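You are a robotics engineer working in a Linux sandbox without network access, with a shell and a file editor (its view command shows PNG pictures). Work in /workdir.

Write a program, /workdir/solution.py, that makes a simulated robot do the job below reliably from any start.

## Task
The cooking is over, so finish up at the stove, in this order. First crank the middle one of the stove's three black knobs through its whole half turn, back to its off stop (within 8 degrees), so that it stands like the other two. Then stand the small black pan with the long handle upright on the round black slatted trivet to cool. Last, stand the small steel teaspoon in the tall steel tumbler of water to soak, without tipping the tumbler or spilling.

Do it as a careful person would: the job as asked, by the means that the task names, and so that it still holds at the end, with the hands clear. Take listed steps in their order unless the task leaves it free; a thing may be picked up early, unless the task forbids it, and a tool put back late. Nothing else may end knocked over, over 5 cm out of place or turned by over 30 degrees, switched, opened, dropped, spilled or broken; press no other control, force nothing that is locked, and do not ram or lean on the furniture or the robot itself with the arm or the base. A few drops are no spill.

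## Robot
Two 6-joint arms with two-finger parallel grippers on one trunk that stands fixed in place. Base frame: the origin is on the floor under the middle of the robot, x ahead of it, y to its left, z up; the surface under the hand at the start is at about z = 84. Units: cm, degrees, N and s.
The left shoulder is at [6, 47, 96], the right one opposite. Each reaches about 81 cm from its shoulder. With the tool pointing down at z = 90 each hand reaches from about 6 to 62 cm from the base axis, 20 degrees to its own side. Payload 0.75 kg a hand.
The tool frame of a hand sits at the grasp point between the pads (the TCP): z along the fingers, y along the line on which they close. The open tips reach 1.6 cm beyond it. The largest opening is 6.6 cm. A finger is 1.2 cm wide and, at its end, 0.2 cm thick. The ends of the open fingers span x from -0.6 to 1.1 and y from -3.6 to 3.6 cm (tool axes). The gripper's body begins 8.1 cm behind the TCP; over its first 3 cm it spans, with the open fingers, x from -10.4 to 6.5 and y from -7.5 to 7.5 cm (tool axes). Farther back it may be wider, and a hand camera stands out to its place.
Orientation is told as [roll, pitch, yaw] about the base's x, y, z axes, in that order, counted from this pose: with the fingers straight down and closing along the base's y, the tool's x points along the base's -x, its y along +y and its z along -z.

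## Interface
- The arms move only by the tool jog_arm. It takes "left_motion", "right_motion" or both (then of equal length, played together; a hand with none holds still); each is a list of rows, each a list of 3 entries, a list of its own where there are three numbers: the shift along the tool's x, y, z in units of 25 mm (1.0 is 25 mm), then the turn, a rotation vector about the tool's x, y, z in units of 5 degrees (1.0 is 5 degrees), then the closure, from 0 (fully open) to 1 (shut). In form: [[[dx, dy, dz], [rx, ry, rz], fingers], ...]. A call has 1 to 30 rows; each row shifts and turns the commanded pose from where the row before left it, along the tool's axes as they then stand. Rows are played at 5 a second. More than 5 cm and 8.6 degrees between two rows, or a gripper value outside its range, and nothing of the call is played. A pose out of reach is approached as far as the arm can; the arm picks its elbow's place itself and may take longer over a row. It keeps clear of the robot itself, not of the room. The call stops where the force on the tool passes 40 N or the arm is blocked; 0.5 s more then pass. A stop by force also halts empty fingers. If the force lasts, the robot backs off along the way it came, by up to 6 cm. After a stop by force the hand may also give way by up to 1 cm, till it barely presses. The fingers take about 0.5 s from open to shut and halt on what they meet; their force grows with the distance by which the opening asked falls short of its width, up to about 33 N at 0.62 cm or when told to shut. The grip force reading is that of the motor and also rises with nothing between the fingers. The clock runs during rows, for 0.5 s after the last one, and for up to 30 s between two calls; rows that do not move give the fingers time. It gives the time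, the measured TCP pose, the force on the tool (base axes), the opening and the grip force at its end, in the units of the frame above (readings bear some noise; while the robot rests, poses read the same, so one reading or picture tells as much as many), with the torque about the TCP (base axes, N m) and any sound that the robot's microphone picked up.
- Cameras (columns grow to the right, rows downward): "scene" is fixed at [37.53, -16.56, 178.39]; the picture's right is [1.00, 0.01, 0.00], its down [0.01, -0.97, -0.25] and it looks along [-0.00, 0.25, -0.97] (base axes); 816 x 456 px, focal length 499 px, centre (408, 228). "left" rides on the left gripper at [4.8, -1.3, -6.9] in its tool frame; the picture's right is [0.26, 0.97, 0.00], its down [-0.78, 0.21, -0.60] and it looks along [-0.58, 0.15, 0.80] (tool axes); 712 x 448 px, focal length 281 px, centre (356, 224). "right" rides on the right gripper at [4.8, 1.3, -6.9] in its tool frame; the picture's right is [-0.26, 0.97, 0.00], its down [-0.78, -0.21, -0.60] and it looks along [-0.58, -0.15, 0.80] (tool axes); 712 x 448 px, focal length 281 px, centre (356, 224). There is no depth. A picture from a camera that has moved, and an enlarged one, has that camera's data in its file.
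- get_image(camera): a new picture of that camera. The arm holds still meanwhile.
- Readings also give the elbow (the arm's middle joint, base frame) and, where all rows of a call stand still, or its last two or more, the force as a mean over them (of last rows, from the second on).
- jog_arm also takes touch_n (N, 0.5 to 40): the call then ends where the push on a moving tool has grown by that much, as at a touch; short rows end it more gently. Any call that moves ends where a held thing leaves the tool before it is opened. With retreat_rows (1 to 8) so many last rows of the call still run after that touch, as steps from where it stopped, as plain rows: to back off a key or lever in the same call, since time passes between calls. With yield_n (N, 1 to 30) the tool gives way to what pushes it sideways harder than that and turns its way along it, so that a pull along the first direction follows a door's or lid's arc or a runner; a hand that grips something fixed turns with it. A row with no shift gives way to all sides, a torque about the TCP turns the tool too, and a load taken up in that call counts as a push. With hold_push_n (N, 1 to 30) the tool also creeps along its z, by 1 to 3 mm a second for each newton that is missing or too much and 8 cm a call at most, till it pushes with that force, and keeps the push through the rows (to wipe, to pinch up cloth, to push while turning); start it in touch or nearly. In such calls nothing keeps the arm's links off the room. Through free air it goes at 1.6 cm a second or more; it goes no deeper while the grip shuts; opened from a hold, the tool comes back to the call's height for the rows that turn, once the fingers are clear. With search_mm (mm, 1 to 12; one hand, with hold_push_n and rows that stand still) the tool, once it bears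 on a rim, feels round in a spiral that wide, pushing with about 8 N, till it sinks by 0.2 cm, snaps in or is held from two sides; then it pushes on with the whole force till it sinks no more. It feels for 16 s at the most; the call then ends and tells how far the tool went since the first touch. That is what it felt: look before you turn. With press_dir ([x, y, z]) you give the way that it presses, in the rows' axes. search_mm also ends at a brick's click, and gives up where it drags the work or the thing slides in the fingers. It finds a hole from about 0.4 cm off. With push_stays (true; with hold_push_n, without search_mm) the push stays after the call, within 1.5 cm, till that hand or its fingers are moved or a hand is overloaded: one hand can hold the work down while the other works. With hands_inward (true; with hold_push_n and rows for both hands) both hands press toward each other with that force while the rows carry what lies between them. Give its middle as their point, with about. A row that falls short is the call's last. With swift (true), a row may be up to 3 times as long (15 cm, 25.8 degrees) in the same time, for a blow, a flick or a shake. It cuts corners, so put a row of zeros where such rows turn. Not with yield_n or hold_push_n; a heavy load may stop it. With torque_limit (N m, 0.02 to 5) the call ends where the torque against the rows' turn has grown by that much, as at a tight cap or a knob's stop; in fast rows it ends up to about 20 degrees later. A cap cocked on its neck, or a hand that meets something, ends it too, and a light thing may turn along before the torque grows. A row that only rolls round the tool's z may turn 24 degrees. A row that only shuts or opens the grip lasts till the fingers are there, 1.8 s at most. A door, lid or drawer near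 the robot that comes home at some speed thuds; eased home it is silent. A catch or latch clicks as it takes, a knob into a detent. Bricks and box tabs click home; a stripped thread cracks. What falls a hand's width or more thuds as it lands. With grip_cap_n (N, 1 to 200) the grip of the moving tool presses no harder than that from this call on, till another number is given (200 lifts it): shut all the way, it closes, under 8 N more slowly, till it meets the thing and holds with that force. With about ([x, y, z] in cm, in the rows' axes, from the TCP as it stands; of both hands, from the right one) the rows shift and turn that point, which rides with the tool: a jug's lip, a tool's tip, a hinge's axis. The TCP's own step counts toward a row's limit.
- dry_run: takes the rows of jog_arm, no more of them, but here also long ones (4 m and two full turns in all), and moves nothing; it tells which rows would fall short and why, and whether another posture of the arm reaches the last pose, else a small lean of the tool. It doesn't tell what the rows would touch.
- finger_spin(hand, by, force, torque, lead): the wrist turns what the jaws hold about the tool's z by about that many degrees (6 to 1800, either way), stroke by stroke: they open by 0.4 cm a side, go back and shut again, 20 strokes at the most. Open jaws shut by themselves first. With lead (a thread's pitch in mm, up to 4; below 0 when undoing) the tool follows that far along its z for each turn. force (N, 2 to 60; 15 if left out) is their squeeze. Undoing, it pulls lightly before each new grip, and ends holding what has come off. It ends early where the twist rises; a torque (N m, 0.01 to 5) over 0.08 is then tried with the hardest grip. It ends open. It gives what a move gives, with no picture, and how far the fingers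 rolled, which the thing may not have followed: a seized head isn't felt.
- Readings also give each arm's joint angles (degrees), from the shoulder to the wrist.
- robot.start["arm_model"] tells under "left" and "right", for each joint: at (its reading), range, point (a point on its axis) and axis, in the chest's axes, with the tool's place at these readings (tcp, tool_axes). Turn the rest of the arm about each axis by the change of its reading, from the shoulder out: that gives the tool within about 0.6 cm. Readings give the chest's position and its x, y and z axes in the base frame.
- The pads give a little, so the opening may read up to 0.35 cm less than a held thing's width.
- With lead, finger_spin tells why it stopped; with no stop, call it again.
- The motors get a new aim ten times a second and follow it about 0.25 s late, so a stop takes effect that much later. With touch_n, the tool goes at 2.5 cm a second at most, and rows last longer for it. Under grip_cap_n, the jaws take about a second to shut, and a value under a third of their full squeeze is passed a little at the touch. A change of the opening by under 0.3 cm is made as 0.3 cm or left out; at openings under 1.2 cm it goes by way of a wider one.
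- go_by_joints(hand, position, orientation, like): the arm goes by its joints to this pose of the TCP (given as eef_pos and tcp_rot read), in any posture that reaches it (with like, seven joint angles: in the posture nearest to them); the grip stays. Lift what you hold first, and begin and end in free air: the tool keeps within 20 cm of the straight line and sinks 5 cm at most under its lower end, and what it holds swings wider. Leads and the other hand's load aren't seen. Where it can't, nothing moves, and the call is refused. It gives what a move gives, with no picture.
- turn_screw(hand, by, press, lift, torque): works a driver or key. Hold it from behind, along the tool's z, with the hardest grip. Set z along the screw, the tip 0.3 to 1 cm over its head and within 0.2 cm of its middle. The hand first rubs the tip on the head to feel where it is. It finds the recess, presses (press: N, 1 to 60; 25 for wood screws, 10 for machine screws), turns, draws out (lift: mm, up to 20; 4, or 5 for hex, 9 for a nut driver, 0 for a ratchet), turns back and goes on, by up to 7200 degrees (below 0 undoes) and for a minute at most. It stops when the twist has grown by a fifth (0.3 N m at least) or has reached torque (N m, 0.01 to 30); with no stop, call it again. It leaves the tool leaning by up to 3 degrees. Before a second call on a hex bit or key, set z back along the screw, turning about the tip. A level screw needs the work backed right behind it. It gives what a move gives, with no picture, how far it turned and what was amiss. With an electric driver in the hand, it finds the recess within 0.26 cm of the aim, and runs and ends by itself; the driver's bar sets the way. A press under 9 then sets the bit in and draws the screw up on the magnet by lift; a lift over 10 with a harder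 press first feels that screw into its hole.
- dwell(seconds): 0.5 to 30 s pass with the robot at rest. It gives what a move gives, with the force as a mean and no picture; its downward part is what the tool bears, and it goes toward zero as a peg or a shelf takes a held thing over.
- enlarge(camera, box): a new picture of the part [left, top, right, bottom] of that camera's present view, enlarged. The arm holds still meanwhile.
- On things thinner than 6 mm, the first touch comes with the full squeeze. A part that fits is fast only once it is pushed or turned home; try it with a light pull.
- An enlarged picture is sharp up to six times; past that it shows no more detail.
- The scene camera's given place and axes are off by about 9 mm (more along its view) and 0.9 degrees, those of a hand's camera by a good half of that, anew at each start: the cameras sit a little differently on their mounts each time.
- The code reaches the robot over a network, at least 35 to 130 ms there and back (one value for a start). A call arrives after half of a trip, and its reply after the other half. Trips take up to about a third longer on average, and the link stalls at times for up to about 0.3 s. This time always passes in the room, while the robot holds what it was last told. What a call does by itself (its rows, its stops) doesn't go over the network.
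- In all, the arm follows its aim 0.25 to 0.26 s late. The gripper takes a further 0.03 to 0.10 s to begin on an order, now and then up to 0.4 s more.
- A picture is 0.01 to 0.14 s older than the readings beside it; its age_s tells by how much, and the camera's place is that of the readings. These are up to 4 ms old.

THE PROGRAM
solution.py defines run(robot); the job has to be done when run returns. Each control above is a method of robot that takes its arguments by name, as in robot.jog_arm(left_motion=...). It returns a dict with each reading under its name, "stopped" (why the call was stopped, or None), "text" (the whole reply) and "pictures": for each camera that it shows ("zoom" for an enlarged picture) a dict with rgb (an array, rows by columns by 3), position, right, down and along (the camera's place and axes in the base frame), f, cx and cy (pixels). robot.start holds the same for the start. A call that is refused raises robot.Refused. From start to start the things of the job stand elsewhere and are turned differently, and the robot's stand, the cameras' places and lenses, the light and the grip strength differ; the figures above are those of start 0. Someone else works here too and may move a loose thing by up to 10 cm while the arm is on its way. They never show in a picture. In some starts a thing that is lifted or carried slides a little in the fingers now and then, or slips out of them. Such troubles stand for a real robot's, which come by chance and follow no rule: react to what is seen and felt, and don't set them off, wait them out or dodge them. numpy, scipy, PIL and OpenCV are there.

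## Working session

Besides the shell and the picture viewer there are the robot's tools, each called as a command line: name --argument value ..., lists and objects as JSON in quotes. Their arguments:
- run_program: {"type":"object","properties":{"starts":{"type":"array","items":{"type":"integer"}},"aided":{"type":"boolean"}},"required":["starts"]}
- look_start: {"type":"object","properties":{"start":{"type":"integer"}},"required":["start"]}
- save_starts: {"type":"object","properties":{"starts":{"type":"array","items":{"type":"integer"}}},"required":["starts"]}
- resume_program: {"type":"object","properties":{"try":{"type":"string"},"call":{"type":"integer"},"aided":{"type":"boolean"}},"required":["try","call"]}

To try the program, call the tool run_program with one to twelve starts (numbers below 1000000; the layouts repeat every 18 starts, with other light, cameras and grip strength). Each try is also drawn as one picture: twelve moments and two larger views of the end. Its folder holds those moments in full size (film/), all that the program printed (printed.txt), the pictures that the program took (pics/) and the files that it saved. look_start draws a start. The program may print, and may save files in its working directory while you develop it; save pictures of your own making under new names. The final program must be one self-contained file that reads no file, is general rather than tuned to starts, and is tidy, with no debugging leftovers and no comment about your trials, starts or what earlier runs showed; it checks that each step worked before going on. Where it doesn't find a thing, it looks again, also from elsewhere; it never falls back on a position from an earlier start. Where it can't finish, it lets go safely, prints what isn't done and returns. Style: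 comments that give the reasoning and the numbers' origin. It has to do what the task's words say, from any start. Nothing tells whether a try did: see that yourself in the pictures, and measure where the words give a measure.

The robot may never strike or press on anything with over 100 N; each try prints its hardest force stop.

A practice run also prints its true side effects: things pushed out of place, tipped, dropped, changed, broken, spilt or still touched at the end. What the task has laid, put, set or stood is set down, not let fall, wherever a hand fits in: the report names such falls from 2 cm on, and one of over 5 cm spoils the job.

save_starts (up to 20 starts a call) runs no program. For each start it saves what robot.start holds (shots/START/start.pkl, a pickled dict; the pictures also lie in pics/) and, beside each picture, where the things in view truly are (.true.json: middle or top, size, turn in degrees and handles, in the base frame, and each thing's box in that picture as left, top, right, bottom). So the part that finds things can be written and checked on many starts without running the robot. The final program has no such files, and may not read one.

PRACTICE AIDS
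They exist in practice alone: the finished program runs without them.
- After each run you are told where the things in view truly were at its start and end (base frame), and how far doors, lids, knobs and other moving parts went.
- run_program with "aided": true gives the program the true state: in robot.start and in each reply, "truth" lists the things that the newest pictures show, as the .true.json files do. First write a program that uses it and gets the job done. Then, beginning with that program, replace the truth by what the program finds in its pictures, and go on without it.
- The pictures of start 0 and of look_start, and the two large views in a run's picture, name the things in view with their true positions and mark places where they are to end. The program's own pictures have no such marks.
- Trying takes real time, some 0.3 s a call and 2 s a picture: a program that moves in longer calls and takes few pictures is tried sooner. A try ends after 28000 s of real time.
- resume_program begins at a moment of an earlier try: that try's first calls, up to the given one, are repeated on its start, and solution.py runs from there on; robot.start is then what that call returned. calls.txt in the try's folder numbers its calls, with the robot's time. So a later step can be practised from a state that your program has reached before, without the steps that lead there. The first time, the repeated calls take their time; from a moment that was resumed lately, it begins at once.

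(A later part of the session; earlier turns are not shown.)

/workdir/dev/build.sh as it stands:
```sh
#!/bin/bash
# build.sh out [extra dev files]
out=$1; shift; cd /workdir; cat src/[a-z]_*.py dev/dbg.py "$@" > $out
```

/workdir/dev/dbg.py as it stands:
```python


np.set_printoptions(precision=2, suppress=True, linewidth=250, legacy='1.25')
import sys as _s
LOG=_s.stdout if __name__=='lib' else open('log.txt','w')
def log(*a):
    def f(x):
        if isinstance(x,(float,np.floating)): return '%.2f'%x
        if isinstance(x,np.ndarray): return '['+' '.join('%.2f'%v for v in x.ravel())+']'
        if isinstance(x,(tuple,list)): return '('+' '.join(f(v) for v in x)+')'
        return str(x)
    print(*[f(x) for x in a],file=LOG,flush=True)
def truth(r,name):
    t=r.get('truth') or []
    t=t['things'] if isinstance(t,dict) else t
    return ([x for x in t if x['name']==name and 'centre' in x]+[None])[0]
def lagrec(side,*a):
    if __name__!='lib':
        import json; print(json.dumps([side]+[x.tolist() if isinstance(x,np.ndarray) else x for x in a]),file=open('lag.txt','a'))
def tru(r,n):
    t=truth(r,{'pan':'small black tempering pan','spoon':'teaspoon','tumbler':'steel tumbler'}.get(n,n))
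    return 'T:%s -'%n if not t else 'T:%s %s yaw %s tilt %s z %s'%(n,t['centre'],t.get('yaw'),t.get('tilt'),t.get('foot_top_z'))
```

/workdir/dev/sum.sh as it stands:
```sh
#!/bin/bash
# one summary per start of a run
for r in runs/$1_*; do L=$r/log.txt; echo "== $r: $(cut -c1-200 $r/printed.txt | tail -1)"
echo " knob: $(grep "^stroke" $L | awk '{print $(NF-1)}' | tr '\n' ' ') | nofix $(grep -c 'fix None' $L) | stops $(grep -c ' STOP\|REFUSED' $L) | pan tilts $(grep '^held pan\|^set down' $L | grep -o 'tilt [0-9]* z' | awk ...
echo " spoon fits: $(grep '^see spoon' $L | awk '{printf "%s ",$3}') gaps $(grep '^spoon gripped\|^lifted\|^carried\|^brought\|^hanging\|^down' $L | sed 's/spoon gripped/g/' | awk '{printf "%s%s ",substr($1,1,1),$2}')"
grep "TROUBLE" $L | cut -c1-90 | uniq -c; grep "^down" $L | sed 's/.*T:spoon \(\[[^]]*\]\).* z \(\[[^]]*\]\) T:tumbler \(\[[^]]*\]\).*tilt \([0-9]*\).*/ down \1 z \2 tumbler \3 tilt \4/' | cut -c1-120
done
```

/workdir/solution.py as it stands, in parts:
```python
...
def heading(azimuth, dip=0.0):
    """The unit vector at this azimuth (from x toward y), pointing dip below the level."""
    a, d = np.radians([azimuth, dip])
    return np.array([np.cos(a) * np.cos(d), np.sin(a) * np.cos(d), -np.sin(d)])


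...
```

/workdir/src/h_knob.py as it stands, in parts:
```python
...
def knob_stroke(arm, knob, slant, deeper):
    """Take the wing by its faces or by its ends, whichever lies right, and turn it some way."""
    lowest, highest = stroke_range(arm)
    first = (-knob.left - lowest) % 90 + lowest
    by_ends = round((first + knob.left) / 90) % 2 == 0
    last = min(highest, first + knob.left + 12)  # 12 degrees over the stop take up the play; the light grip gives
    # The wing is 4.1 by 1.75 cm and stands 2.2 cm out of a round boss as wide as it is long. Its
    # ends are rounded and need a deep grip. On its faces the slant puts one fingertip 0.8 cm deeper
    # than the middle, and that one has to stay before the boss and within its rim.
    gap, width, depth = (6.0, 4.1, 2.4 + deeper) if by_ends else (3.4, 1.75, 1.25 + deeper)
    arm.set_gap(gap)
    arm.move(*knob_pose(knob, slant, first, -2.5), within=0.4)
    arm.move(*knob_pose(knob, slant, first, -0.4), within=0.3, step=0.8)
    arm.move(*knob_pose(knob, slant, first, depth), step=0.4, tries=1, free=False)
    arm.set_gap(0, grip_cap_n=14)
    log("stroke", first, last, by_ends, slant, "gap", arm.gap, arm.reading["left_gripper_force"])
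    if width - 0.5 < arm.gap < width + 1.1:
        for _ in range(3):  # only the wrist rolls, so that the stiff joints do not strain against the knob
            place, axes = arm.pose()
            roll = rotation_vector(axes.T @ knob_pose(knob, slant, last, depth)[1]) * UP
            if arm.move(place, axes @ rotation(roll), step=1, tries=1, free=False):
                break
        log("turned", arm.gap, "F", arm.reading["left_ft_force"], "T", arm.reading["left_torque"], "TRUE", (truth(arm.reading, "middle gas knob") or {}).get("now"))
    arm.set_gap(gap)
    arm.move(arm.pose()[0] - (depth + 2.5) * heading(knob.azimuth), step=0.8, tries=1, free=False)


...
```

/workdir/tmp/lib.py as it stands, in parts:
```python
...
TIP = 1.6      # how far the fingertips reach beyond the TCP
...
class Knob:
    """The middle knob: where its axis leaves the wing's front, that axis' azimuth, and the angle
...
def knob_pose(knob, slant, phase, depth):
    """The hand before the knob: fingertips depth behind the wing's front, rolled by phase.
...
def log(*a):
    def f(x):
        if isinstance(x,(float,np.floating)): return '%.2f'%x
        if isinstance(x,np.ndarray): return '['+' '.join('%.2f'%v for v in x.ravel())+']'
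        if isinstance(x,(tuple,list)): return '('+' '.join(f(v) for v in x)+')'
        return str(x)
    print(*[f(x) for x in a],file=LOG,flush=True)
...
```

```bash
cd /workdir && cat > tmp/ks.py <<'E'
import glob,re,sys
import numpy as np
def nums(s): return [float(x) for x in re.findall(r'-?\d+\.?\d*',s)]
for r in sorted(sum([glob.glob(f'runs/{k}_*') for k in sys.argv[1:]],[])):
    L=open(r+'/log.txt').read().split('\n'); out=[]
    for i,l in enumerate(L):
        if l.startswith('stroke'):
            m=L[i-1]; n=nums(m); s=nums(l)
            out.append('%s%4.0f x%5.2f F%3.0f g%.1f'%('E' if 'True' in l else 'f',s[0],n[3],n[-3],s[4])+('*' if 'STOP' in L[i-2] else ' ')); sl=s[2:4]
    k=[nums(l) for l in L if l.startswith('knob') and len(nums(l))>4]
    print(r[5:].ljust(12),sl,'%.1f'%k[1][3],' | '.join(out))
E
python3 tmp/ks.py 024 025 026
```

```text
024_start1   [0.0, 30.0] 71.1 E   0 x-0.03 F -4 g4.1  | f -54 x 0.03 F -4 g3.6  | f -54 x 0.04 F-11 g3.6  | f -54 x-0.07 F-15 g3.6  | f -54 x-0.04 F  3 g3.6  | f -54 x-0.03 F-16 g3.4  | f -53 x-0.13 F-14 g3.3  | f -53 x-0.07 F -7 g3.4  | f -53 x-0.11 F-12 g3.3  | f -53 x-0.04 F-10 g3.4  | f -53 x-0.03 F -8 g3.3  | f -53 x-0.05 F -2 g3.1  | f -53 x-0.02 F-13 g3.1  | f -53 x-0.09 F -6 g2.4  | E -58 x-0.19 F-20 g4.8 
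024_start13  [0.0, 33.0] 67.5 E   0 x 0.00 F 13 g4.0  | f -56 x-0.12 F-12 g2.4  | E -59 x-0.19 F  7 g4.9 
024_start3   [-8.0, 28.0] 69.7 E   0 x 0.05 F -2 g4.3  | f -54 x-0.05 F -6 g2.2  | E -55 x 0.09 F-10 g4.7 
024_start6   [-8.0, 28.0] 70.0 E   0 x 0.16 F -7 g4.3  | f -55 x-0.05 F -4 g2.2  | E -59 x-0.04 F -6 g4.7 
025_start19  [0.0, 30.0] 71.7 E   0 x 0.04 F  3 g4.1  | f -55 x 0.01 F -9 g2.9  | f -54 x 0.10 F-10 g2.3  | E -55 x-0.07 F  3 g4.9 
025_start20  [0.0, 33.0] 68.8 E  -0 x-0.25 F -2 g4.1  | f -56 x 0.04 F -2 g2.4  | E -60 x-0.06 F -2 g4.9 
025_start22  [-6.0, 28.0] 71.2 E   0 x 0.13 F 14 g4.2  | f -55 x-0.01 F  7 g2.3  | E -57 x 0.03 F -3 g4.7 
025_start23  [-10.0, 30.0] 71.3 E   0 x 0.13 F 15 g4.4  | f -55 x 0.04 F 10 g2.2  | E -62 x-0.04 F -3 g4.8 
025_start24  [-6.0, 28.0] 70.5 E   0 x-0.20 F -6 g4.2  | f -55 x-0.01 F  2 g2.2  | E -59 x-0.03 F-15 g4.7 
025_start31  [-10.0, 33.0] 70.0 E   0 x 0.08 F  4 g4.4  | f -53 x 0.03 F  3 g2.2  | E -61 x 0.01 F  1 g4.8 
025_start32  [-12.0, 26.0] 75.5 E   0 x-0.08 F -3 g4.4  | f -57 x-0.02 F -9 g2.2  | E -48 x-0.04 F  2 g4.4 
025_start33  [-14.0, 30.0] 70.0 E   0 x 0.02 F -9 g4.5  | f -54 x 0.06 F -1 g2.2  | E -60 x-0.00 F -2 g4.7 
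026_start19  [0.0, 33.0] 71.7 E   0 x 0.01 F 17 g4.1  | f -54 x-0.11 F  4 g3.2  | f -54 x-0.01 F  2 g2.4  | E -56 x-0.41 F -2 g4.8*
026_start22  [-6.0, 28.0] 71.2 E   0 x 0.11 F 16 g4.2  | f -54 x-0.04 F  1 g2.2  | E -58 x 0.04 F -4 g4.7 
026_start25  [-12.0, 30.0] 69.6 E  -0 x 0.04 F 12 g4.4  | f -54 x-0.11 F -7 g2.2  | E -61 x-0.05 F  1 g4.7 
026_start26  [-10.0, 28.0] 69.3 E   0 x-0.11 F  6 g4.3  | f -53 x-0.00 F -4 g2.2  | E -46 x 0.02 F  5 g4.5 
026_start27  [-12.0, 30.0] 70.1 E   0 x 0.07 F -8 g4.4  | f -54 x 0.07 F  4 g2.2  | E -61 x 0.10 F  6 g4.7 
026_start28  [-4.0, 28.0] 72.8 E   0 x-0.01 F-11 g4.2  | f -54 x-0.03 F-11 g2.3  | E -49 x-0.10 F-11 g4.6 
026_start29  [-14.0, 30.0] 70.7 E   0 x 0.10 F  9 g4.5  | f -54 x 0.01 F 14 g2.2  | E -63 x-0.10 F  5 g4.8 
026_start33  [-14.0, 30.0] 70.0 E   0 x-0.14 F  5 g4.5  | f -54 x 0.02 F  4 g2.2  | E -61 x 0.05 F -2 g4.7 
```

```bash
cd /workdir && dev/build.sh tmp/lib.py && cat > tmp/kd.py <<'E'
import sys; sys.path[:0]=['dev','tmp']
from lib import *
k=Knob(np.array([0,0,0.]),0,0)
for sl,ph,g,d in [((0,33),-56,6,2.4),((0,30),-58,6,2.4),((0,33),-59,6,2.4),((0,30),-55,6,2.4),((0,33),-60,6,2.4),((-4,28),-49,6,2.4),((-6,28),-58,6,2.4),((-14,30),-61,6,2.4),((-10,33),-61,6,2.4),((0,33),0,6,2.4),((-14,30),0,6,2.4),((-14,30),30,6,2.4),((0,33),-54,3.4,1.25),((-14,30),-54,3.4,1.25)]:
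    p,a=knob_pose(k,sl,ph,d)
    tips=np.array([[x,s*g/2+s*o,TIP] for s in(1,-1) for x in (-.51,.51) for o in (0,.2)])@a.T+p
    print(sl,ph,'y.axis %.2f'%a[0,1],'tips',tips[:,0].reshape(2,4).max(1),tips[:,0].reshape(2,4).min(1))
E
python3 tmp/kd.py
```

```text
(0, 33) -56 y.axis -0.47 tips [1.11 4.05] [0.75 3.69]
(0, 30) -58 y.axis -0.44 tips [1.2  3.93] [0.87 3.6 ]
(0, 33) -59 y.axis -0.49 tips [1.07 4.08] [0.72 3.73]
(0, 30) -55 y.axis -0.43 tips [1.25 3.9 ] [0.9  3.55]
(0, 33) -60 y.axis -0.49 tips [1.05 4.09] [0.71 3.75]
(-4, 28) -49 y.axis -0.34 tips [1.56 3.64] [1.16 3.24]
(-6, 28) -58 y.axis -0.37 tips [1.45 3.74] [1.06 3.35]
(-14, 30) -61 y.axis -0.37 tips [1.49 3.79] [1.01 3.31]
(-10, 33) -61 y.axis -0.44 tips [1.26 3.99] [0.81 3.54]
(0, 33) 0 y.axis -0.00 tips [2.68 2.68] [2.12 2.12]
(-14, 30) 0 y.axis 0.24 tips [3.42 1.92] [2.88 1.38]
(-14, 30) 30 y.axis 0.46 tips [4.01 1.18] [3.62 0.79]
(0, 33) -54 y.axis -0.47 tips [0.6  2.28] [0.22 1.9 ]
(-14, 30) -54 y.axis -0.32 tips [0.93 2.08] [0.42 1.57]
```

```bash
cd /workdir && python3 - <<'E'
p='src/h_knob.py'; s=open(p).read()
s=s.replace('''    gap, width, depth = (6.0, 4.1, 2.4 + deeper) if by_ends else (3.4, 1.75, 1.25 + deeper)
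''','''    gap, width, depth = (6.0, 4.1, 2.4) if by_ends else (3.4, 1.75, 1.25)
    lead = gap / 2 * abs(knob_pose(knob, slant, first, 0)[1][:, 1] @ heading(knob.azimuth))
    depth = min(depth, 3.5 - lead) + deeper  # the stove's panel is 3.8 cm behind the wing's front
''')
open(p,'w').write(s)
E
dev/build.sh solution.py
```

```text
(no output)
```

run_program --starts '[26,19,34,35,36,37,38,39,40,41]' --aided true

```text
start 26: the program ran to its end; ended at 291 s after 175 calls; force stops 0; side effects: none; picture: runs/029_start26/film.png
truly, at the start (base frame, cm): middle gas knob middle [72.7, 12.4, 88.9], turned to 180.0 degrees (shut 0.0, open 180.0); small black tempering pan middle [42.0, -1.7, 87.3], turned -90.0 degrees; trivet top [38.0, 28.0, 85.8], turned -90.0 degrees; teaspoon middle [55.0, -5.0, 84.7], turned -90.0 degrees; steel tumbler middle [44.0, -17.0, 89.2], turned -90.0 degrees; trivet middle [38.0, 28.0, 84.9], turned -90.0 degrees; lighter plunger middle [60.1, -3.6, 85.0], slid to -0.0 (shut 0.0, open 1.4); steel gas lighter middle [68.0, -5.5, 84.9], turned 166.0 degrees; kitchen scale middle [40.0, -42.0, 84.9], turned -86.0 degrees; left gas knob middle [72.7, 23.3, 88.9], turned to -0.0 degrees (shut 0.0, open 180.0); pot tongs handle middle [66.0, 40.9, 85.3], turned to -6.0 degrees (shut -6.0, open 35.0); right gas knob middle [72.7, 1.2, 88.9], turned to -0.0 degrees (shut 0.0, open 180.0); steel pot tongs middle [63.6, 42.2, 85.6], turned 151.0 degrees; kitchen scale tare button middle [31.8, -48.1, 85.9], slid to -0.0 (shut 0.0, open 0.2); tall steel besan tin lid middle [65.0, -40.0, 96.5], turned -90.0 degrees
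truly, at the end (base frame, cm): middle gas knob middle [72.7, 12.4, 88.9], turned to -0.0 degrees (shut 0.0, open 180.0); small black tempering pan middle [42.1, 27.3, 89.1], turned -3.0 degrees; trivet top [38.0, 28.0, 85.8], turned -90.0 degrees; teaspoon middle [46.0, -17.6, 91.1], turned 156.0 degrees; tumbler top [44.0, -17.0, 84.4], turned -90.0 degrees; trivet middle [38.0, 28.0, 84.9], turned -90.0 degrees; steel tumbler middle [44.0, -17.0, 89.2], turned -90.0 degrees; kitchen scale tare button middle [31.8, -48.1, 85.9], slid to -0.0 (shut 0.0, open 0.2); kitchen scale middle [40.0, -42.0, 84.9], turned -86.0 degrees
truly, parts that move: middle gas knob turns from 0 (shut) to 180 (open) degrees: 180 at the start, -0 to 180 on the way, -0 at the end; lighter plunger slides from 0 (shut) to 14 (open) mm: -0 at the start, -0 to -0 on the way, -0 at the end; left gas knob turns from 0 (shut) to 180 (open) degrees: -0 at the start, -0 to -0 on the way, -0 at the end; pot tongs handle turns from -6 (shut) to 35 (open) degrees: -6 at the start, -6 to -6 on the way, -6 at the end; right gas knob turns from 0 (shut) to 180 (open) degrees: -0 at the start, -0 to -0 on the way, -0 at the end; kitchen scale tare button slides from 0 (shut) to 2 (open) mm: -0 at the start, -0 to -0 on the way, -0 at the end
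All done.

start 19: the program ran to its end; ended at 288 s after 175 calls; force stops 0; side effects: none; picture: runs/029_start19/film.png
truly, at the start (base frame, cm): middle gas knob middle [72.7, 17.4, 88.9], turned to 180.0 degrees (shut 0.0, open 180.0); small black tempering pan middle [42.0, 3.2, 87.3], turned -90.0 degrees; trivet top [38.0, 33.0, 85.8], turned -90.0 degrees; teaspoon middle [55.0, 0.0, 84.7], turned -90.0 degrees; trivet middle [38.0, 33.0, 84.9], turned -90.0 degrees; steel tumbler middle [44.0, -12.0, 89.2], turned -90.0 degrees; kitchen scale middle [40.0, -37.0, 84.9], turned -86.0 degrees; pot tongs handle middle [66.0, 45.9, 85.3], turned to -6.0 degrees (shut -6.0, open 35.0); lighter plunger middle [60.1, 1.4, 85.0], slid to -0.0 (shut 0.0, open 1.4); steel pot tongs middle [63.6, 47.2, 85.6], turned 151.0 degrees; left gas knob middle [72.7, 28.3, 88.9], turned to -0.0 degrees (shut 0.0, open 180.0); kitchen scale tare button middle [31.8, -43.1, 85.9], slid to -0.0 (shut 0.0, open 0.2)
truly, at the end (base frame, cm): middle gas knob middle [72.7, 17.4, 88.9], turned to 0.0 degrees (shut 0.0, open 180.0); small black tempering pan middle [43.0, 34.4, 89.1], turned 8.0 degrees; trivet top [38.0, 33.0, 85.8], turned -90.0 degrees; teaspoon middle [45.9, -12.1, 91.1], turned 173.0 degrees; tumbler top [44.0, -12.0, 84.4], turned -90.0 degrees; trivet middle [38.0, 33.0, 84.9], turned -90.0 degrees; kitchen scale tare button middle [31.8, -43.1, 85.9], slid to -0.0 (shut 0.0, open 0.2); steel tumbler middle [44.0, -12.0, 89.2], turned -90.0 degrees; kitchen scale middle [40.0, -37.0, 84.9], turned -86.0 degrees
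truly, parts that move: middle gas knob turns from 0 (shut) to 180 (open) degrees: 180 at the start, -0 to 180 on the way, 0 at the end; pot tongs handle turns from -6 (shut) to 35 (open) degrees: -6 at the start, -6 to -6 on the way, -6 at the end; lighter plunger slides from 0 (shut) to 14 (open) mm: -0 at the start, -0 to -0 on the way, -0 at the end; left gas knob turns from 0 (shut) to 180 (open) degrees: -0 at the start, -0 to -0 on the way, -0 at the end; kitchen scale tare button slides from 0 (shut) to 2 (open) mm: -0 at the start, -0 to -0 on the way, -0 at the end; right gas knob turns from 0 (shut) to 180 (open) degrees: -0 at the start, -0 to -0 on the way, -0 at the end
All done.

start 34: the program ran to its end; ended at 301 s after 183 calls; force stops 0; side effects: none; picture: runs/029_start34/film.png
truly, at the start (base frame, cm): middle gas knob middle [72.7, 17.4, 88.9], turned to 180.0 degrees (shut 0.0, open 180.0); small black tempering pan middle [42.0, 3.2, 87.3], turned -90.0 degrees; trivet top [38.0, 33.0, 85.8], turned -90.0 degrees; teaspoon middle [55.0, 0.0, 84.7], turned -90.0 degrees; trivet middle [38.0, 33.0, 84.9], turned -90.0 degrees; steel tumbler middle [44.0, -12.0, 89.2], turned -90.0 degrees; left gas knob middle [72.7, 28.3, 88.9], turned to -0.0 degrees (shut 0.0, open 180.0); lighter plunger middle [60.1, 1.4, 85.0], slid to -0.0 (shut 0.0, open 1.4); pot tongs handle middle [66.0, 45.9, 85.3], turned to -6.0 degrees (shut -6.0, open 35.0); steel pot tongs middle [63.6, 47.2, 85.6], turned 151.0 degrees; kitchen scale middle [40.0, -37.0, 84.9], turned -86.0 degrees; right gas knob middle [72.7, 6.2, 88.9], turned to -0.0 degrees (shut 0.0, open 180.0); steel gas lighter middle [68.0, -0.5, 84.9], turned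 166.0 degrees
truly, at the end (base frame, cm): middle gas knob middle [72.7, 17.4, 88.9], turned to -0.0 degrees (shut 0.0, open 180.0); small black tempering pan middle [41.5, 32.3, 89.1], turned -2.0 degrees; trivet top [38.0, 33.0, 85.8], turned -90.0 degrees; teaspoon middle [45.8, -11.4, 91.0], turned 172.0 degrees; tumbler top [44.0, -12.0, 84.4], turned -90.0 degrees; steel tumbler middle [44.0, -12.0, 89.2], turned -90.0 degrees; trivet middle [38.0, 33.0, 84.9], turned -90.0 degrees; kitchen scale tare button middle [31.8, -43.1, 85.9], slid to -0.0 (shut 0.0, open 0.2); kitchen scale middle [40.0, -37.0, 84.9], turned -86.0 degrees
truly, parts that move: middle gas knob turns from 0 (shut) to 180 (open) degrees: 180 at the start, -0 to 180 on the way, -0 at the end; left gas knob turns from 0 (shut) to 180 (open) degrees: -0 at the start, -0 to -0 on the way, -0 at the end; lighter plunger slides from 0 (shut) to 14 (open) mm: -0 at the start, -0 to -0 on the way, -0 at the end; pot tongs handle turns from -6 (shut) to 35 (open) degrees: -6 at the start, -6 to -6 on the way, -6 at the end; right gas knob turns from 0 (shut) to 180 (open) degrees: -0 at the start, -0 to -0 on the way, -0 at the end; kitchen scale tare button slides from 0 (shut) to 2 (open) mm: -0 at the start, -0 to -0 on the way, -0 at the end
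All done.

start 35: the program ran to its end; ended at 296 s after 189 calls; force stops 0; side effects: none; picture: runs/029_start35/film.png
truly, at the start (base frame, cm): middle gas knob middle [72.7, 12.4, 88.9], turned to 180.0 degrees (shut 0.0, open 180.0); small black tempering pan middle [42.0, -1.8, 87.3], turned -90.0 degrees; trivet top [38.0, 28.0, 85.8], turned -90.0 degrees; teaspoon middle [55.0, -5.0, 84.7], turned -90.0 degrees; tumbler top [44.0, -17.0, 84.4], turned -90.0 degrees; steel tumbler middle [44.0, -17.0, 89.2], turned -90.0 degrees; trivet middle [38.0, 28.0, 84.9], turned -90.0 degrees; lighter plunger middle [60.1, -3.6, 85.0], slid to -0.0 (shut 0.0, open 1.4); kitchen scale middle [40.0, -42.0, 84.9], turned -86.0 degrees; kitchen scale tare button middle [31.8, -48.1, 85.9], slid to -0.0 (shut 0.0, open 0.2)
truly, at the end (base frame, cm): middle gas knob middle [72.7, 12.4, 88.9], turned to -0.0 degrees (shut 0.0, open 180.0); small black tempering pan middle [42.3, 28.2, 89.1], turned 1.0 degrees; trivet top [38.0, 28.0, 85.8], turned -90.0 degrees; teaspoon middle [45.9, -17.4, 91.0], turned -174.0 degrees; tumbler top [44.0, -17.0, 84.4], turned -90.0 degrees; trivet middle [38.0, 28.0, 84.9], turned -90.0 degrees; steel tumbler middle [44.0, -17.0, 89.2], turned -90.0 degrees; kitchen scale tare button middle [31.8, -48.1, 85.9], slid to -0.0 (shut 0.0, open 0.2); kitchen scale middle [40.0, -42.0, 84.9], turned -86.0 degrees
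truly, parts that move: middle gas knob turns from 0 (shut) to 180 (open) degrees: 180 at the start, -0 to 180 on the way, -0 at the end; lighter plunger slides from 0 (shut) to 14 (open) mm: -0 at the start, -0 to -0 on the way, -0 at the end; kitchen scale tare button slides from 0 (shut) to 2 (open) mm: -0 at the start, -0 to -0 on the way, -0 at the end; left gas knob turns from 0 (shut) to 180 (open) degrees: -0 at the start, -0 to -0 on the way, -0 at the end; right gas knob turns from 0 (shut) to 180 (open) degrees: -0 at the start, -0 to -0 on the way, -0 at the end; pot tongs handle turns from -6 (shut) to 35 (open) degrees: -6 at the start, -6 to -6 on the way, -6 at the end; top drawer slides from 0 (shut) to 475 (open) mm: 0 at the start, 0 to 0 on the way, 0 at the end
All done.

start 36: the program ran to its end; ended at 311 s after 189 calls; force stops 0; side effects: none; picture: runs/029_start36/film.png
truly, at the start (base frame, cm): middle gas knob middle [72.7, 12.4, 88.9], turned to 180.0 degrees (shut 0.0, open 180.0); small black tempering pan middle [42.0, -1.7, 87.3], turned -90.0 degrees; trivet top [38.0, 28.0, 85.8], turned -90.0 degrees; teaspoon middle [55.0, -5.0, 84.7], turned -90.0 degrees; tumbler top [44.0, -17.0, 84.4], turned -90.0 degrees; steel tumbler middle [44.0, -17.0, 89.2], turned -90.0 degrees; trivet middle [38.0, 28.0, 84.9], turned -90.0 degrees; kitchen scale middle [40.0, -42.0, 84.9], turned -86.0 degrees; lighter plunger middle [60.1, -3.6, 85.0], slid to -0.0 (shut 0.0, open 1.4); kitchen scale tare button middle [31.8, -48.1, 85.9], slid to -0.0 (shut 0.0, open 0.2); steel gas lighter middle [68.0, -5.5, 84.9], turned 166.0 degrees; tall steel besan tin lid middle [65.0, -40.0, 96.5], turned -90.0 degrees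; tall steel besan tin middle [65.0, -40.0, 90.5], turned -90.0 degrees; left gas knob middle [72.7, 23.3, 88.9], turned to -0.0 degrees (shut 0.0, open 180.0); right gas knob middle [72.7, 1.2, 88.9], turned to -0.0 degrees (shut 0.0, open 180.0)
truly, at the end (base frame, cm): middle gas knob middle [72.7, 12.4, 88.9], turned to 0.1 degrees (shut 0.0, open 180.0); small black tempering pan middle [43.0, 28.4, 89.1], turned 7.0 degrees; trivet top [38.0, 28.0, 85.8], turned -90.0 degrees; teaspoon middle [46.1, -16.6, 91.1], turned 178.0 degrees; tumbler top [44.0, -17.0, 84.4], turned -90.0 degrees; trivet middle [38.0, 28.0, 84.9], turned -90.0 degrees; steel tumbler middle [44.0, -17.0, 89.2], turned -90.0 degrees; kitchen scale tare button middle [31.8, -48.1, 85.9], slid to -0.0 (shut 0.0, open 0.2); kitchen scale middle [40.0, -42.0, 84.9], turned -86.0 degrees
truly, parts that move: middle gas knob turns from 0 (shut) to 180 (open) degrees: 180 at the start, -0 to 180 on the way, 0.1 at the end; lighter plunger slides from 0 (shut) to 14 (open) mm: -0 at the start, -0 to -0 on the way, -0 at the end; kitchen scale tare button slides from 0 (shut) to 2 (open) mm: -0 at the start, -0 to -0 on the way, -0 at the end; left gas knob turns from 0 (shut) to 180 (open) degrees: -0 at the start, -0 to -0 on the way, -0 at the end; right gas knob turns from 0 (shut) to 180 (open) degrees: -0 at the start, -0 to -0 on the way, -0 at the end; pot tongs handle turns from -6 (shut) to 35 (open) degrees: -6 at the start, -6 to -6 on the way, -6 at the end
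All done.

start 37: the program ran to its end; ended at 289 s after 178 calls; force stops 0; side effects: none; picture: runs/029_start37/film.png
truly, at the start (base frame, cm): middle gas knob middle [72.7, 17.4, 88.9], turned to 180.0 degrees (shut 0.0, open 180.0); small black tempering pan middle [42.0, 3.2, 87.3], turned -90.0 degrees; trivet top [38.0, 33.0, 85.8], turned -90.0 degrees; teaspoon middle [55.0, 0.0, 84.7], turned -90.0 degrees; trivet middle [38.0, 33.0, 84.9], turned -90.0 degrees; steel tumbler middle [44.0, -12.0, 89.2], turned -90.0 degrees; lighter plunger middle [60.1, 1.4, 85.0], slid to -0.0 (shut 0.0, open 1.4); kitchen scale middle [40.0, -37.0, 84.9], turned -86.0 degrees; left gas knob middle [72.7, 28.3, 88.9], turned to -0.0 degrees (shut 0.0, open 180.0); kitchen scale tare button middle [31.8, -43.1, 85.9], slid to -0.0 (shut 0.0, open 0.2); pot tongs handle middle [66.0, 45.9, 85.3], turned to -6.0 degrees (shut -6.0, open 35.0); steel pot tongs middle [63.6, 47.2, 85.6], turned 151.0 degrees
truly, at the end (base frame, cm): middle gas knob middle [72.7, 17.4, 88.9], turned to -0.0 degrees (shut 0.0, open 180.0); small black tempering pan middle [41.5, 33.1, 89.1], turned 4.0 degrees; trivet top [38.0, 33.0, 85.8], turned -90.0 degrees; teaspoon middle [45.9, -11.7, 91.0], turned 177.0 degrees; tumbler top [44.0, -12.0, 84.4], turned -90.0 degrees; trivet middle [38.0, 33.0, 84.9], turned -90.0 degrees; steel tumbler middle [44.0, -12.0, 89.2], turned -90.0 degrees; kitchen scale tare button middle [31.8, -43.1, 85.9], slid to -0.0 (shut 0.0, open 0.2); kitchen scale middle [40.0, -37.0, 84.9], turned -86.0 degrees
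truly, parts that move: middle gas knob turns from 0 (shut) to 180 (open) degrees: 180 at the start, -0 to 180 on the way, -0 at the end; lighter plunger slides from 0 (shut) to 14 (open) mm: -0 at the start, -0 to -0 on the way, -0 at the end; left gas knob turns from 0 (shut) to 180 (open) degrees: -0 at the start, -0 to -0 on the way, -0 at the end; kitchen scale tare button slides from 0 (shut) to 2 (open) mm: -0 at the start, -0 to -0 on the way, -0 at the end; pot tongs handle turns from -6 (shut) to 35 (open) degrees: -6 at the start, -6 to -6 on the way, -6 at the end; right gas knob turns from 0 (shut) to 180 (open) degrees: -0 at the start, -0 to -0 on the way, -0 at the end
All done.

start 38: the program ran to its end; ended at 285 s after 177 calls; force stops 0; side effects: none; picture: runs/029_start38/film.png
truly, at the start (base frame, cm): middle gas knob middle [72.7, 17.4, 88.9], turned to 180.0 degrees (shut 0.0, open 180.0); small black tempering pan middle [42.0, 3.2, 87.3], turned -90.0 degrees; trivet top [38.0, 33.0, 85.8], turned -90.0 degrees; teaspoon middle [55.0, 0.0, 84.7], turned -90.0 degrees; steel tumbler middle [44.0, -12.0, 89.2], turned -90.0 degrees; trivet middle [38.0, 33.0, 84.9], turned -90.0 degrees; lighter plunger middle [60.1, 1.4, 85.0], slid to -0.0 (shut 0.0, open 1.4); steel gas lighter middle [68.0, -0.5, 84.9], turned 166.0 degrees; kitchen scale middle [40.0, -37.0, 84.9], turned -86.0 degrees; left gas knob middle [72.7, 28.3, 88.9], turned to -0.0 degrees (shut 0.0, open 180.0); right gas knob middle [72.7, 6.2, 88.9], turned to -0.0 degrees (shut 0.0, open 180.0); kitchen scale tare button middle [31.8, -43.1, 85.9], slid to -0.0 (shut 0.0, open 0.2); pot tongs handle middle [66.0, 45.9, 85.3], turned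 to -6.0 degrees (shut -6.0, open 35.0); steel pot tongs middle [63.6, 47.2, 85.6], turned 151.0 degrees; tall steel besan tin lid middle [65.0, -35.0, 96.5], turned -90.0 degrees; tall steel besan tin middle [65.0, -35.0, 90.5], turned -90.0 degrees
truly, at the end (base frame, cm): middle gas knob middle [72.7, 17.4, 88.9], turned to 0.0 degrees (shut 0.0, open 180.0); small black tempering pan middle [41.9, 32.9, 89.1], turned -1.0 degrees; trivet top [38.0, 33.0, 85.8], turned -90.0 degrees; teaspoon middle [46.0, -12.2, 91.1], turned 176.0 degrees; tumbler top [44.0, -12.0, 84.4], turned -90.0 degrees; trivet middle [38.0, 33.0, 84.9], turned -90.0 degrees; steel tumbler middle [44.0, -12.0, 89.2], turned -90.0 degrees; kitchen scale tare button middle [31.8, -43.1, 85.9], slid to -0.0 (shut 0.0, open 0.2); kitchen scale middle [40.0, -37.0, 84.9], turned -86.0 degrees
truly, parts that move: middle gas knob turns from 0 (shut) to 180 (open) degrees: 180 at the start, -0 to 180 on the way, 0 at the end; lighter plunger slides from 0 (shut) to 14 (open) mm: -0 at the start, -0 to -0 on the way, -0 at the end; left gas knob turns from 0 (shut) to 180 (open) degrees: -0 at the start, -0 to -0 on the way, -0 at the end; right gas knob turns from 0 (shut) to 180 (open) degrees: -0 at the start, -0 to -0 on the way, -0 at the end; kitchen scale tare button slides from 0 (shut) to 2 (open) mm: -0 at the start, -0 to -0 on the way, -0 at the end; pot tongs handle turns from -6 (shut) to 35 (open) degrees: -6 at the start, -6 to -6 on the way, -6 at the end
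All done.

start 39: the program ran to its end; ended at 289 s after 174 calls; force stops 0; side effects: none; picture: runs/029_start39/film.png
truly, at the start (base frame, cm): middle gas knob middle [72.7, 12.4, 88.9], turned to 180.0 degrees (shut 0.0, open 180.0); small black tempering pan middle [42.0, -1.8, 87.3], turned -90.0 degrees; trivet top [38.0, 28.0, 85.8], turned -90.0 degrees; teaspoon middle [55.0, -5.0, 84.7], turned -90.0 degrees; tumbler top [44.0, -17.0, 84.4], turned -90.0 degrees; trivet middle [38.0, 28.0, 84.9], turned -90.0 degrees; steel tumbler middle [44.0, -17.0, 89.2], turned -90.0 degrees; lighter plunger middle [60.1, -3.6, 85.0], slid to -0.0 (shut 0.0, open 1.4); left gas knob middle [72.7, 23.3, 88.9], turned to -0.0 degrees (shut 0.0, open 180.0); pot tongs handle middle [66.0, 40.9, 85.3], turned to -6.0 degrees (shut -6.0, open 35.0); kitchen scale middle [40.0, -42.0, 84.9], turned -86.0 degrees; steel pot tongs middle [63.6, 42.2, 85.6], turned 151.0 degrees; kitchen scale tare button middle [31.8, -48.1, 85.9], slid to -0.0 (shut 0.0, open 0.2); right gas knob middle [72.7, 1.2, 88.9], turned to -0.0 degrees (shut 0.0, open 180.0); steel gas lighter middle [68.0, -5.5, 84.9], turned 166.0 degrees
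truly, at the end (base frame, cm): middle gas knob middle [72.7, 12.4, 88.9], turned to -0.0 degrees (shut 0.0, open 180.0); small black tempering pan middle [41.4, 28.1, 89.1], turned 2.0 degrees; trivet top [38.0, 28.0, 85.8], turned -90.0 degrees; teaspoon middle [45.9, -16.7, 91.1], turned 166.0 degrees; tumbler top [44.0, -17.0, 84.4], turned -90.0 degrees; trivet middle [38.0, 28.0, 84.9], turned -90.0 degrees; steel tumbler middle [44.0, -17.0, 89.2], turned -90.0 degrees; kitchen scale tare button middle [31.8, -48.1, 85.9], slid to -0.0 (shut 0.0, open 0.2); kitchen scale middle [40.0, -42.0, 84.9], turned -86.0 degrees
truly, parts that move: middle gas knob turns from 0 (shut) to 180 (open) degrees: 180 at the start, -0 to 180 on the way, -0 at the end; lighter plunger slides from 0 (shut) to 14 (open) mm: -0 at the start, -0 to -0 on the way, -0 at the end; left gas knob turns from 0 (shut) to 180 (open) degrees: -0 at the start, -0 to -0 on the way, -0 at the end; pot tongs handle turns from -6 (shut) to 35 (open) degrees: -6 at the start, -6 to -6 on the way, -6 at the end; kitchen scale tare button slides from 0 (shut) to 2 (open) mm: -0 at the start, -0 to -0 on the way, -0 at the end; right gas knob turns from 0 (shut) to 180 (open) degrees: -0 at the start, -0 to -0 on the way, -0 at the end; left cupboard door turns from 0 (shut) to 108 (open) degrees: 0 at the start, 0 to 0 on the way, 0 at the end
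All done.

start 40: the program ran to its end; ended at 317 s after 199 calls; force stops 0; side effects: none; picture: runs/029_start40/film.png
truly, at the start (base frame, cm): middle gas knob middle [72.7, 12.4, 88.9], turned to 180.0 degrees (shut 0.0, open 180.0); small black tempering pan middle [42.0, -1.7, 87.3], turned -90.0 degrees; trivet top [38.0, 28.0, 85.8], turned -90.0 degrees; teaspoon middle [55.0, -5.0, 84.7], turned -90.0 degrees; tumbler top [44.0, -17.0, 84.4], turned -90.0 degrees; steel tumbler middle [44.0, -17.0, 89.2], turned -90.0 degrees; trivet middle [38.0, 28.0, 84.9], turned -90.0 degrees; lighter plunger middle [60.1, -3.6, 85.0], slid to -0.0 (shut 0.0, open 1.4); steel gas lighter middle [68.0, -5.5, 84.9], turned 166.0 degrees; kitchen scale middle [40.0, -42.0, 84.9], turned -86.0 degrees; right gas knob middle [72.7, 1.2, 88.9], turned to -0.0 degrees (shut 0.0, open 180.0); left gas knob middle [72.7, 23.3, 88.9], turned to -0.0 degrees (shut 0.0, open 180.0); kitchen scale tare button middle [31.8, -48.1, 85.9], slid to -0.0 (shut 0.0, open 0.2)
truly, at the end (base frame, cm): middle gas knob middle [72.7, 12.4, 88.9], turned to -0.0 degrees (shut 0.0, open 180.0); small black tempering pan middle [41.8, 27.6, 89.1], turned 0.0 degrees; trivet top [38.0, 28.0, 85.8], turned -90.0 degrees; teaspoon middle [45.8, -16.9, 91.0], turned 177.0 degrees; tumbler top [44.0, -17.0, 84.4], turned -90.0 degrees; trivet middle [38.0, 28.0, 84.9], turned -90.0 degrees; steel tumbler middle [44.0, -17.0, 89.2], turned -90.0 degrees; kitchen scale tare button middle [31.8, -48.1, 85.9], slid to -0.0 (shut 0.0, open 0.2); kitchen scale middle [40.0, -42.0, 84.9], turned -86.0 degrees
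truly, parts that move: middle gas knob turns from 0 (shut) to 180 (open) degrees: 180 at the start, -0 to 180 on the way, -0 at the end; lighter plunger slides from 0 (shut) to 14 (open) mm: -0 at the start, -0 to -0 on the way, -0 at the end; right gas knob turns from 0 (shut) to 180 (open) degrees: -0 at the start, -0 to -0 on the way, -0 at the end; left gas knob turns from 0 (shut) to 180 (open) degrees: -0 at the start, -0 to -0 on the way, -0 at the end; kitchen scale tare button slides from 0 (shut) to 2 (open) mm: -0 at the start, -0 to -0 on the way, -0 at the end; pot tongs handle turns from -6 (shut) to 35 (open) degrees: -6 at the start, -6 to -6 on the way, -6 at the end
All done.

start 41: the program ran to its end; ended at 315 s after 191 calls; force stops 0; side effects: none; picture: runs/029_start41/film.png
truly, at the start (base frame, cm): middle gas knob middle [72.7, 12.4, 88.9], turned to 180.0 degrees (shut 0.0, open 180.0); small black tempering pan middle [42.0, -1.8, 87.3], turned -90.0 degrees; trivet top [38.0, 28.0, 85.8], turned -90.0 degrees; teaspoon middle [55.0, -5.0, 84.7], turned -90.0 degrees; tumbler top [44.0, -17.0, 84.4], turned -90.0 degrees; steel tumbler middle [44.0, -17.0, 89.2], turned -90.0 degrees; trivet middle [38.0, 28.0, 84.9], turned -90.0 degrees; lighter plunger middle [60.1, -3.6, 85.0], slid to -0.0 (shut 0.0, open 1.4); kitchen scale middle [40.0, -42.0, 84.9], turned -86.0 degrees; steel gas lighter middle [68.0, -5.5, 84.9], turned 166.0 degrees; kitchen scale tare button middle [31.8, -48.1, 85.9], slid to -0.0 (shut 0.0, open 0.2); right gas knob middle [72.7, 1.2, 88.9], turned to -0.0 degrees (shut 0.0, open 180.0); tall steel besan tin lid middle [65.0, -40.0, 96.5], turned -90.0 degrees
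truly, at the end (base frame, cm): middle gas knob middle [72.7, 12.4, 88.9], turned to -0.0 degrees (shut 0.0, open 180.0); small black tempering pan middle [42.7, 29.7, 89.1], turned 9.0 degrees; trivet top [38.0, 28.0, 85.8], turned -90.0 degrees; teaspoon middle [45.7, -16.8, 90.9], turned 164.0 degrees; tumbler top [44.0, -17.0, 84.4], turned -90.0 degrees; trivet middle [38.0, 28.0, 84.9], turned -90.0 degrees; steel tumbler middle [44.0, -17.0, 89.2], turned -90.0 degrees; kitchen scale tare button middle [31.8, -48.1, 85.9], slid to -0.0 (shut 0.0, open 0.2); kitchen scale middle [40.0, -42.0, 84.9], turned -86.0 degrees
truly, parts that move: middle gas knob turns from 0 (shut) to 180 (open) degrees: 180 at the start, -0 to 180 on the way, -0 at the end; lighter plunger slides from 0 (shut) to 14 (open) mm: -0 at the start, -0 to -0 on the way, -0 at the end; kitchen scale tare button slides from 0 (shut) to 2 (open) mm: -0 at the start, -0 to -0 on the way, -0 at the end; right gas knob turns from 0 (shut) to 180 (open) degrees: -0 at the start, -0 to -0 on the way, -0 at the end; left gas knob turns from 0 (shut) to 180 (open) degrees: -0 at the start, -0 to -0 on the way, -0 at the end; pot tongs handle turns from -6 (shut) to 35 (open) degrees: -6 at the start, -6 to -6 on the way, -6 at the end; top drawer slides from 0 (shut) to 475 (open) mm: 0 at the start, 0 to 0 on the way, 0 at the end
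All done.
```

```bash
cd /workdir; cp solution.py tmp/solution_029.py; dev/sum.sh 029 | cut -c1-170; python3 tmp/ks.py 029
```

```text
== runs/029_start19: All done.
 knob: 4.07 2.38 4.75  | nofix 0 | stops 0 | pan tilts 4 2 2 3 2 0  | scene spoon 0.87 0.88 0.87 0.47 None 
 spoon fits: 0.86 0.71 0.70 0.79 0.69 0.65  gaps g0.68 l0.68 c0.68 g0.68 l0.68 b0.68 h0.68 d0.68 
 down [43.9, -11.9, 91.7] z [84.7, 98.7] tumbler [44.0, -12.0, 89.2] tilt 0
== runs/029_start26: All done.
 knob: 4.43 2.14 4.59  | nofix 3 | stops 0 | pan tilts 2 1 1 1 0 2  | scene spoon 0.81 0.61 0.61 0.59 None 
 spoon fits: 0.84 0.85 0.65 0.79 0.67 0.78  gaps g0.68 l0.68 c0.68 g0.65 l0.65 b0.65 h0.65 d0.65 
 down [44.3, -17.0, 91.6] z [84.5, 98.6] tumbler [44.0, -17.0, 89.2] tilt 0
== runs/029_start34: All done.
 knob: 4.06 2.37 4.74  | nofix 4 | stops 0 | pan tilts 3 1 1 0 1 0  | scene spoon 0.90 0.84 0.84 0.79 None 
 spoon fits: 0.88 0.88 0.68 0.80 0.68 0.75  gaps g0.67 l0.67 c0.67 g0.70 l0.70 b0.70 h0.67 d0.67 
 down [43.8, -11.1, 91.4] z [84.4, 98.4] tumbler [44.0, -12.0, 89.2] tilt 0
== runs/029_start35: All done.
 knob: 4.39 2.18 4.72  | nofix 0 | stops 0 | pan tilts 1 1 0 3 2 1  | scene spoon 0.96 0.90 0.91 0.85 0.58 None 
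 spoon fits: 0.89 0.39 0.87 0.82 0.72 0.81 0.71 0.68  gaps g0.14 l0.14 c0.14 g0.65 l0.65 b0.63 h0.63 d0.63 
      1 TROUBLE the spoon is no longer where it was seen
 down [43.8, -17.2, 91.4] z [84.3, 98.4] tumbler [44.0, -17.0, 89.2] tilt 0
== runs/029_start36: All done.
 knob: 4.46 2.18 4.61  | nofix 3 | stops 0 | pan tilts 2 1 0 5 5 9  | scene spoon 0.94 0.91 0.90 0.92 0.56 None 
 spoon fits: 0.88 0.60 0.89 0.91 0.70 0.83 0.68 0.69  gaps g0.67 l0.67 c0.67 g0.67 l0.67 b0.67 h0.67 d0.67 
      1 TROUBLE the spoon is no longer where it was seen
 down [44.2, -16.6, 91.8] z [84.9, 98.8] tumbler [44.0, -17.0, 89.2] tilt 0
== runs/029_start37: All done.
 knob: 4.08 2.40 4.80  | nofix 0 | stops 0 | pan tilts 2 2 2 5 5 4  | scene spoon 0.89 0.89 0.88 0.81 None 
 spoon fits: 0.90 0.73 0.69 0.81 0.69 0.81  gaps g0.68 l0.68 c0.68 g0.68 l0.68 b0.64 h0.64 h0.64 d0.64 
 down [43.9, -11.6, 91.7] z [84.7, 98.7] tumbler [44.0, -12.0, 89.2] tilt 0
== runs/029_start38: All done.
 knob: 4.06 2.42 4.68  | nofix 1 | stops 0 | pan tilts 1 0 0 0 0 0  | scene spoon 0.82 0.78 0.79 0.70 None 
 spoon fits: 0.89 0.78 0.68 0.75 0.68 0.79  gaps g0.68 l0.68 c0.68 g0.65 l0.65 b0.65 h0.65 d0.65 
 down [44.1, -12.1, 91.7] z [84.7, 98.7] tumbler [44.0, -12.0, 89.2] tilt 0
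== runs/029_start39: All done.
 knob: 4.21 2.21 4.71  | nofix 2 | stops 0 | pan tilts 2 1 1 1 1 2  | scene spoon 0.88 0.87 0.87 0.79 None 
 spoon fits: 0.75 0.88 0.70 0.66 0.65 0.80  gaps g0.70 l0.70 c0.70 g0.70 l0.70 b0.70 h0.70 d0.70 
 down [43.8, -16.3, 91.8] z [84.8, 98.8] tumbler [44.0, -17.0, 89.2] tilt 0
== runs/029_start40: All done.
 knob: 4.30 2.22 4.46  | nofix 0 | stops 0 | pan tilts 1 0 0 1 1 1  | scene spoon 0.88 0.83 0.83 0.76 0.59 None 
 spoon fits: 0.86 0.87 0.23 0.81 0.84 0.70 0.81 0.67 0.68  gaps g0.67 l0.67 c0.67 g0.69 l0.69 b0.61 h0.61 d0.61 
      1 TROUBLE the spoon is no longer where it was seen
 down [43.8, -16.9, 92.1] z [85.1, 99.2] tumbler [44.0, -17.0, 89.2] tilt 0
== runs/029_start41: All done.
 knob: 4.37 2.23 4.68  | nofix 0 | stops 0 | pan tilts 4 2 2 2 2 2 2  | scene spoon 0.83 0.84 0.84 0.79 0.53 None 
 spoon fits: 0.78 0.36 0.79 0.82 0.69 0.77 0.69 0.79  gaps g0.70 l0.70 c0.70 g0.70 l0.70 b0.70 h0.70 d0.70 
      1 TROUBLE the spoon is no longer where it was seen
 down [43.3, -16.3, 91.7] z [84.7, 98.7] tumbler [44.0, -17.0, 89.2] tilt 0
029_start19  [0.0, 30.0] 71.7 E  -0 x-0.04 F-13 g4.1  | f -54 x-0.14 F -9 g2.4  | E -58 x-0.08 F-18 g4.8 
029_start26  [-12.0, 28.0] 69.3 E   0 x-0.16 F  9 g4.4  | f -54 x-0.03 F 13 g2.1  | E -56 x 0.01 F  5 g4.6 
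029_start34  [0.0, 30.0] 69.1 E   0 x 0.13 F-18 g4.1  | f -54 x-0.14 F -2 g2.4  | E -56 x-0.07 F-16 g4.7 
029_start35  [-12.0, 30.0] 70.1 E   0 x-0.28 F-12 g4.4  | f -55 x 0.05 F 12 g2.2  | E -62 x 0.04 F  8 g4.7 
029_start36  [-14.0, 30.0] 69.0 E  -0 x 0.03 F -3 g4.5  | f -53 x-0.00 F-10 g2.2  | E -54 x-0.01 F -3 g4.6 
029_start37  [0.0, 30.0] 72.4 E   0 x 0.14 F -9 g4.1  | f -55 x-0.04 F-11 g2.4  | E -52 x-0.02 F -2 g4.8 
029_start38  [0.0, 33.0] 70.1 E   0 x 0.07 F-11 g4.1  | f -54 x-0.08 F -2 g2.4  | E -58 x-0.04 F -0 g4.7 
029_start39  [-6.0, 28.0] 70.8 E   0 x-0.12 F-11 g4.2  | f -54 x-0.07 F  2 g2.2  | E -58 x 0.05 F  1 g4.7 
029_start40  [-8.0, 28.0] 69.2 E   0 x 0.05 F -2 g4.3  | f -54 x 0.09 F-16 g2.2  | E -45 x-0.11 F -6 g4.5 
029_start41  [-10.0, 30.0] 70.9 E   0 x 0.02 F 16 g4.4  | f -55 x-0.06 F-12 g2.2  | E -58 x-0.08 F -4 g4.7 
```

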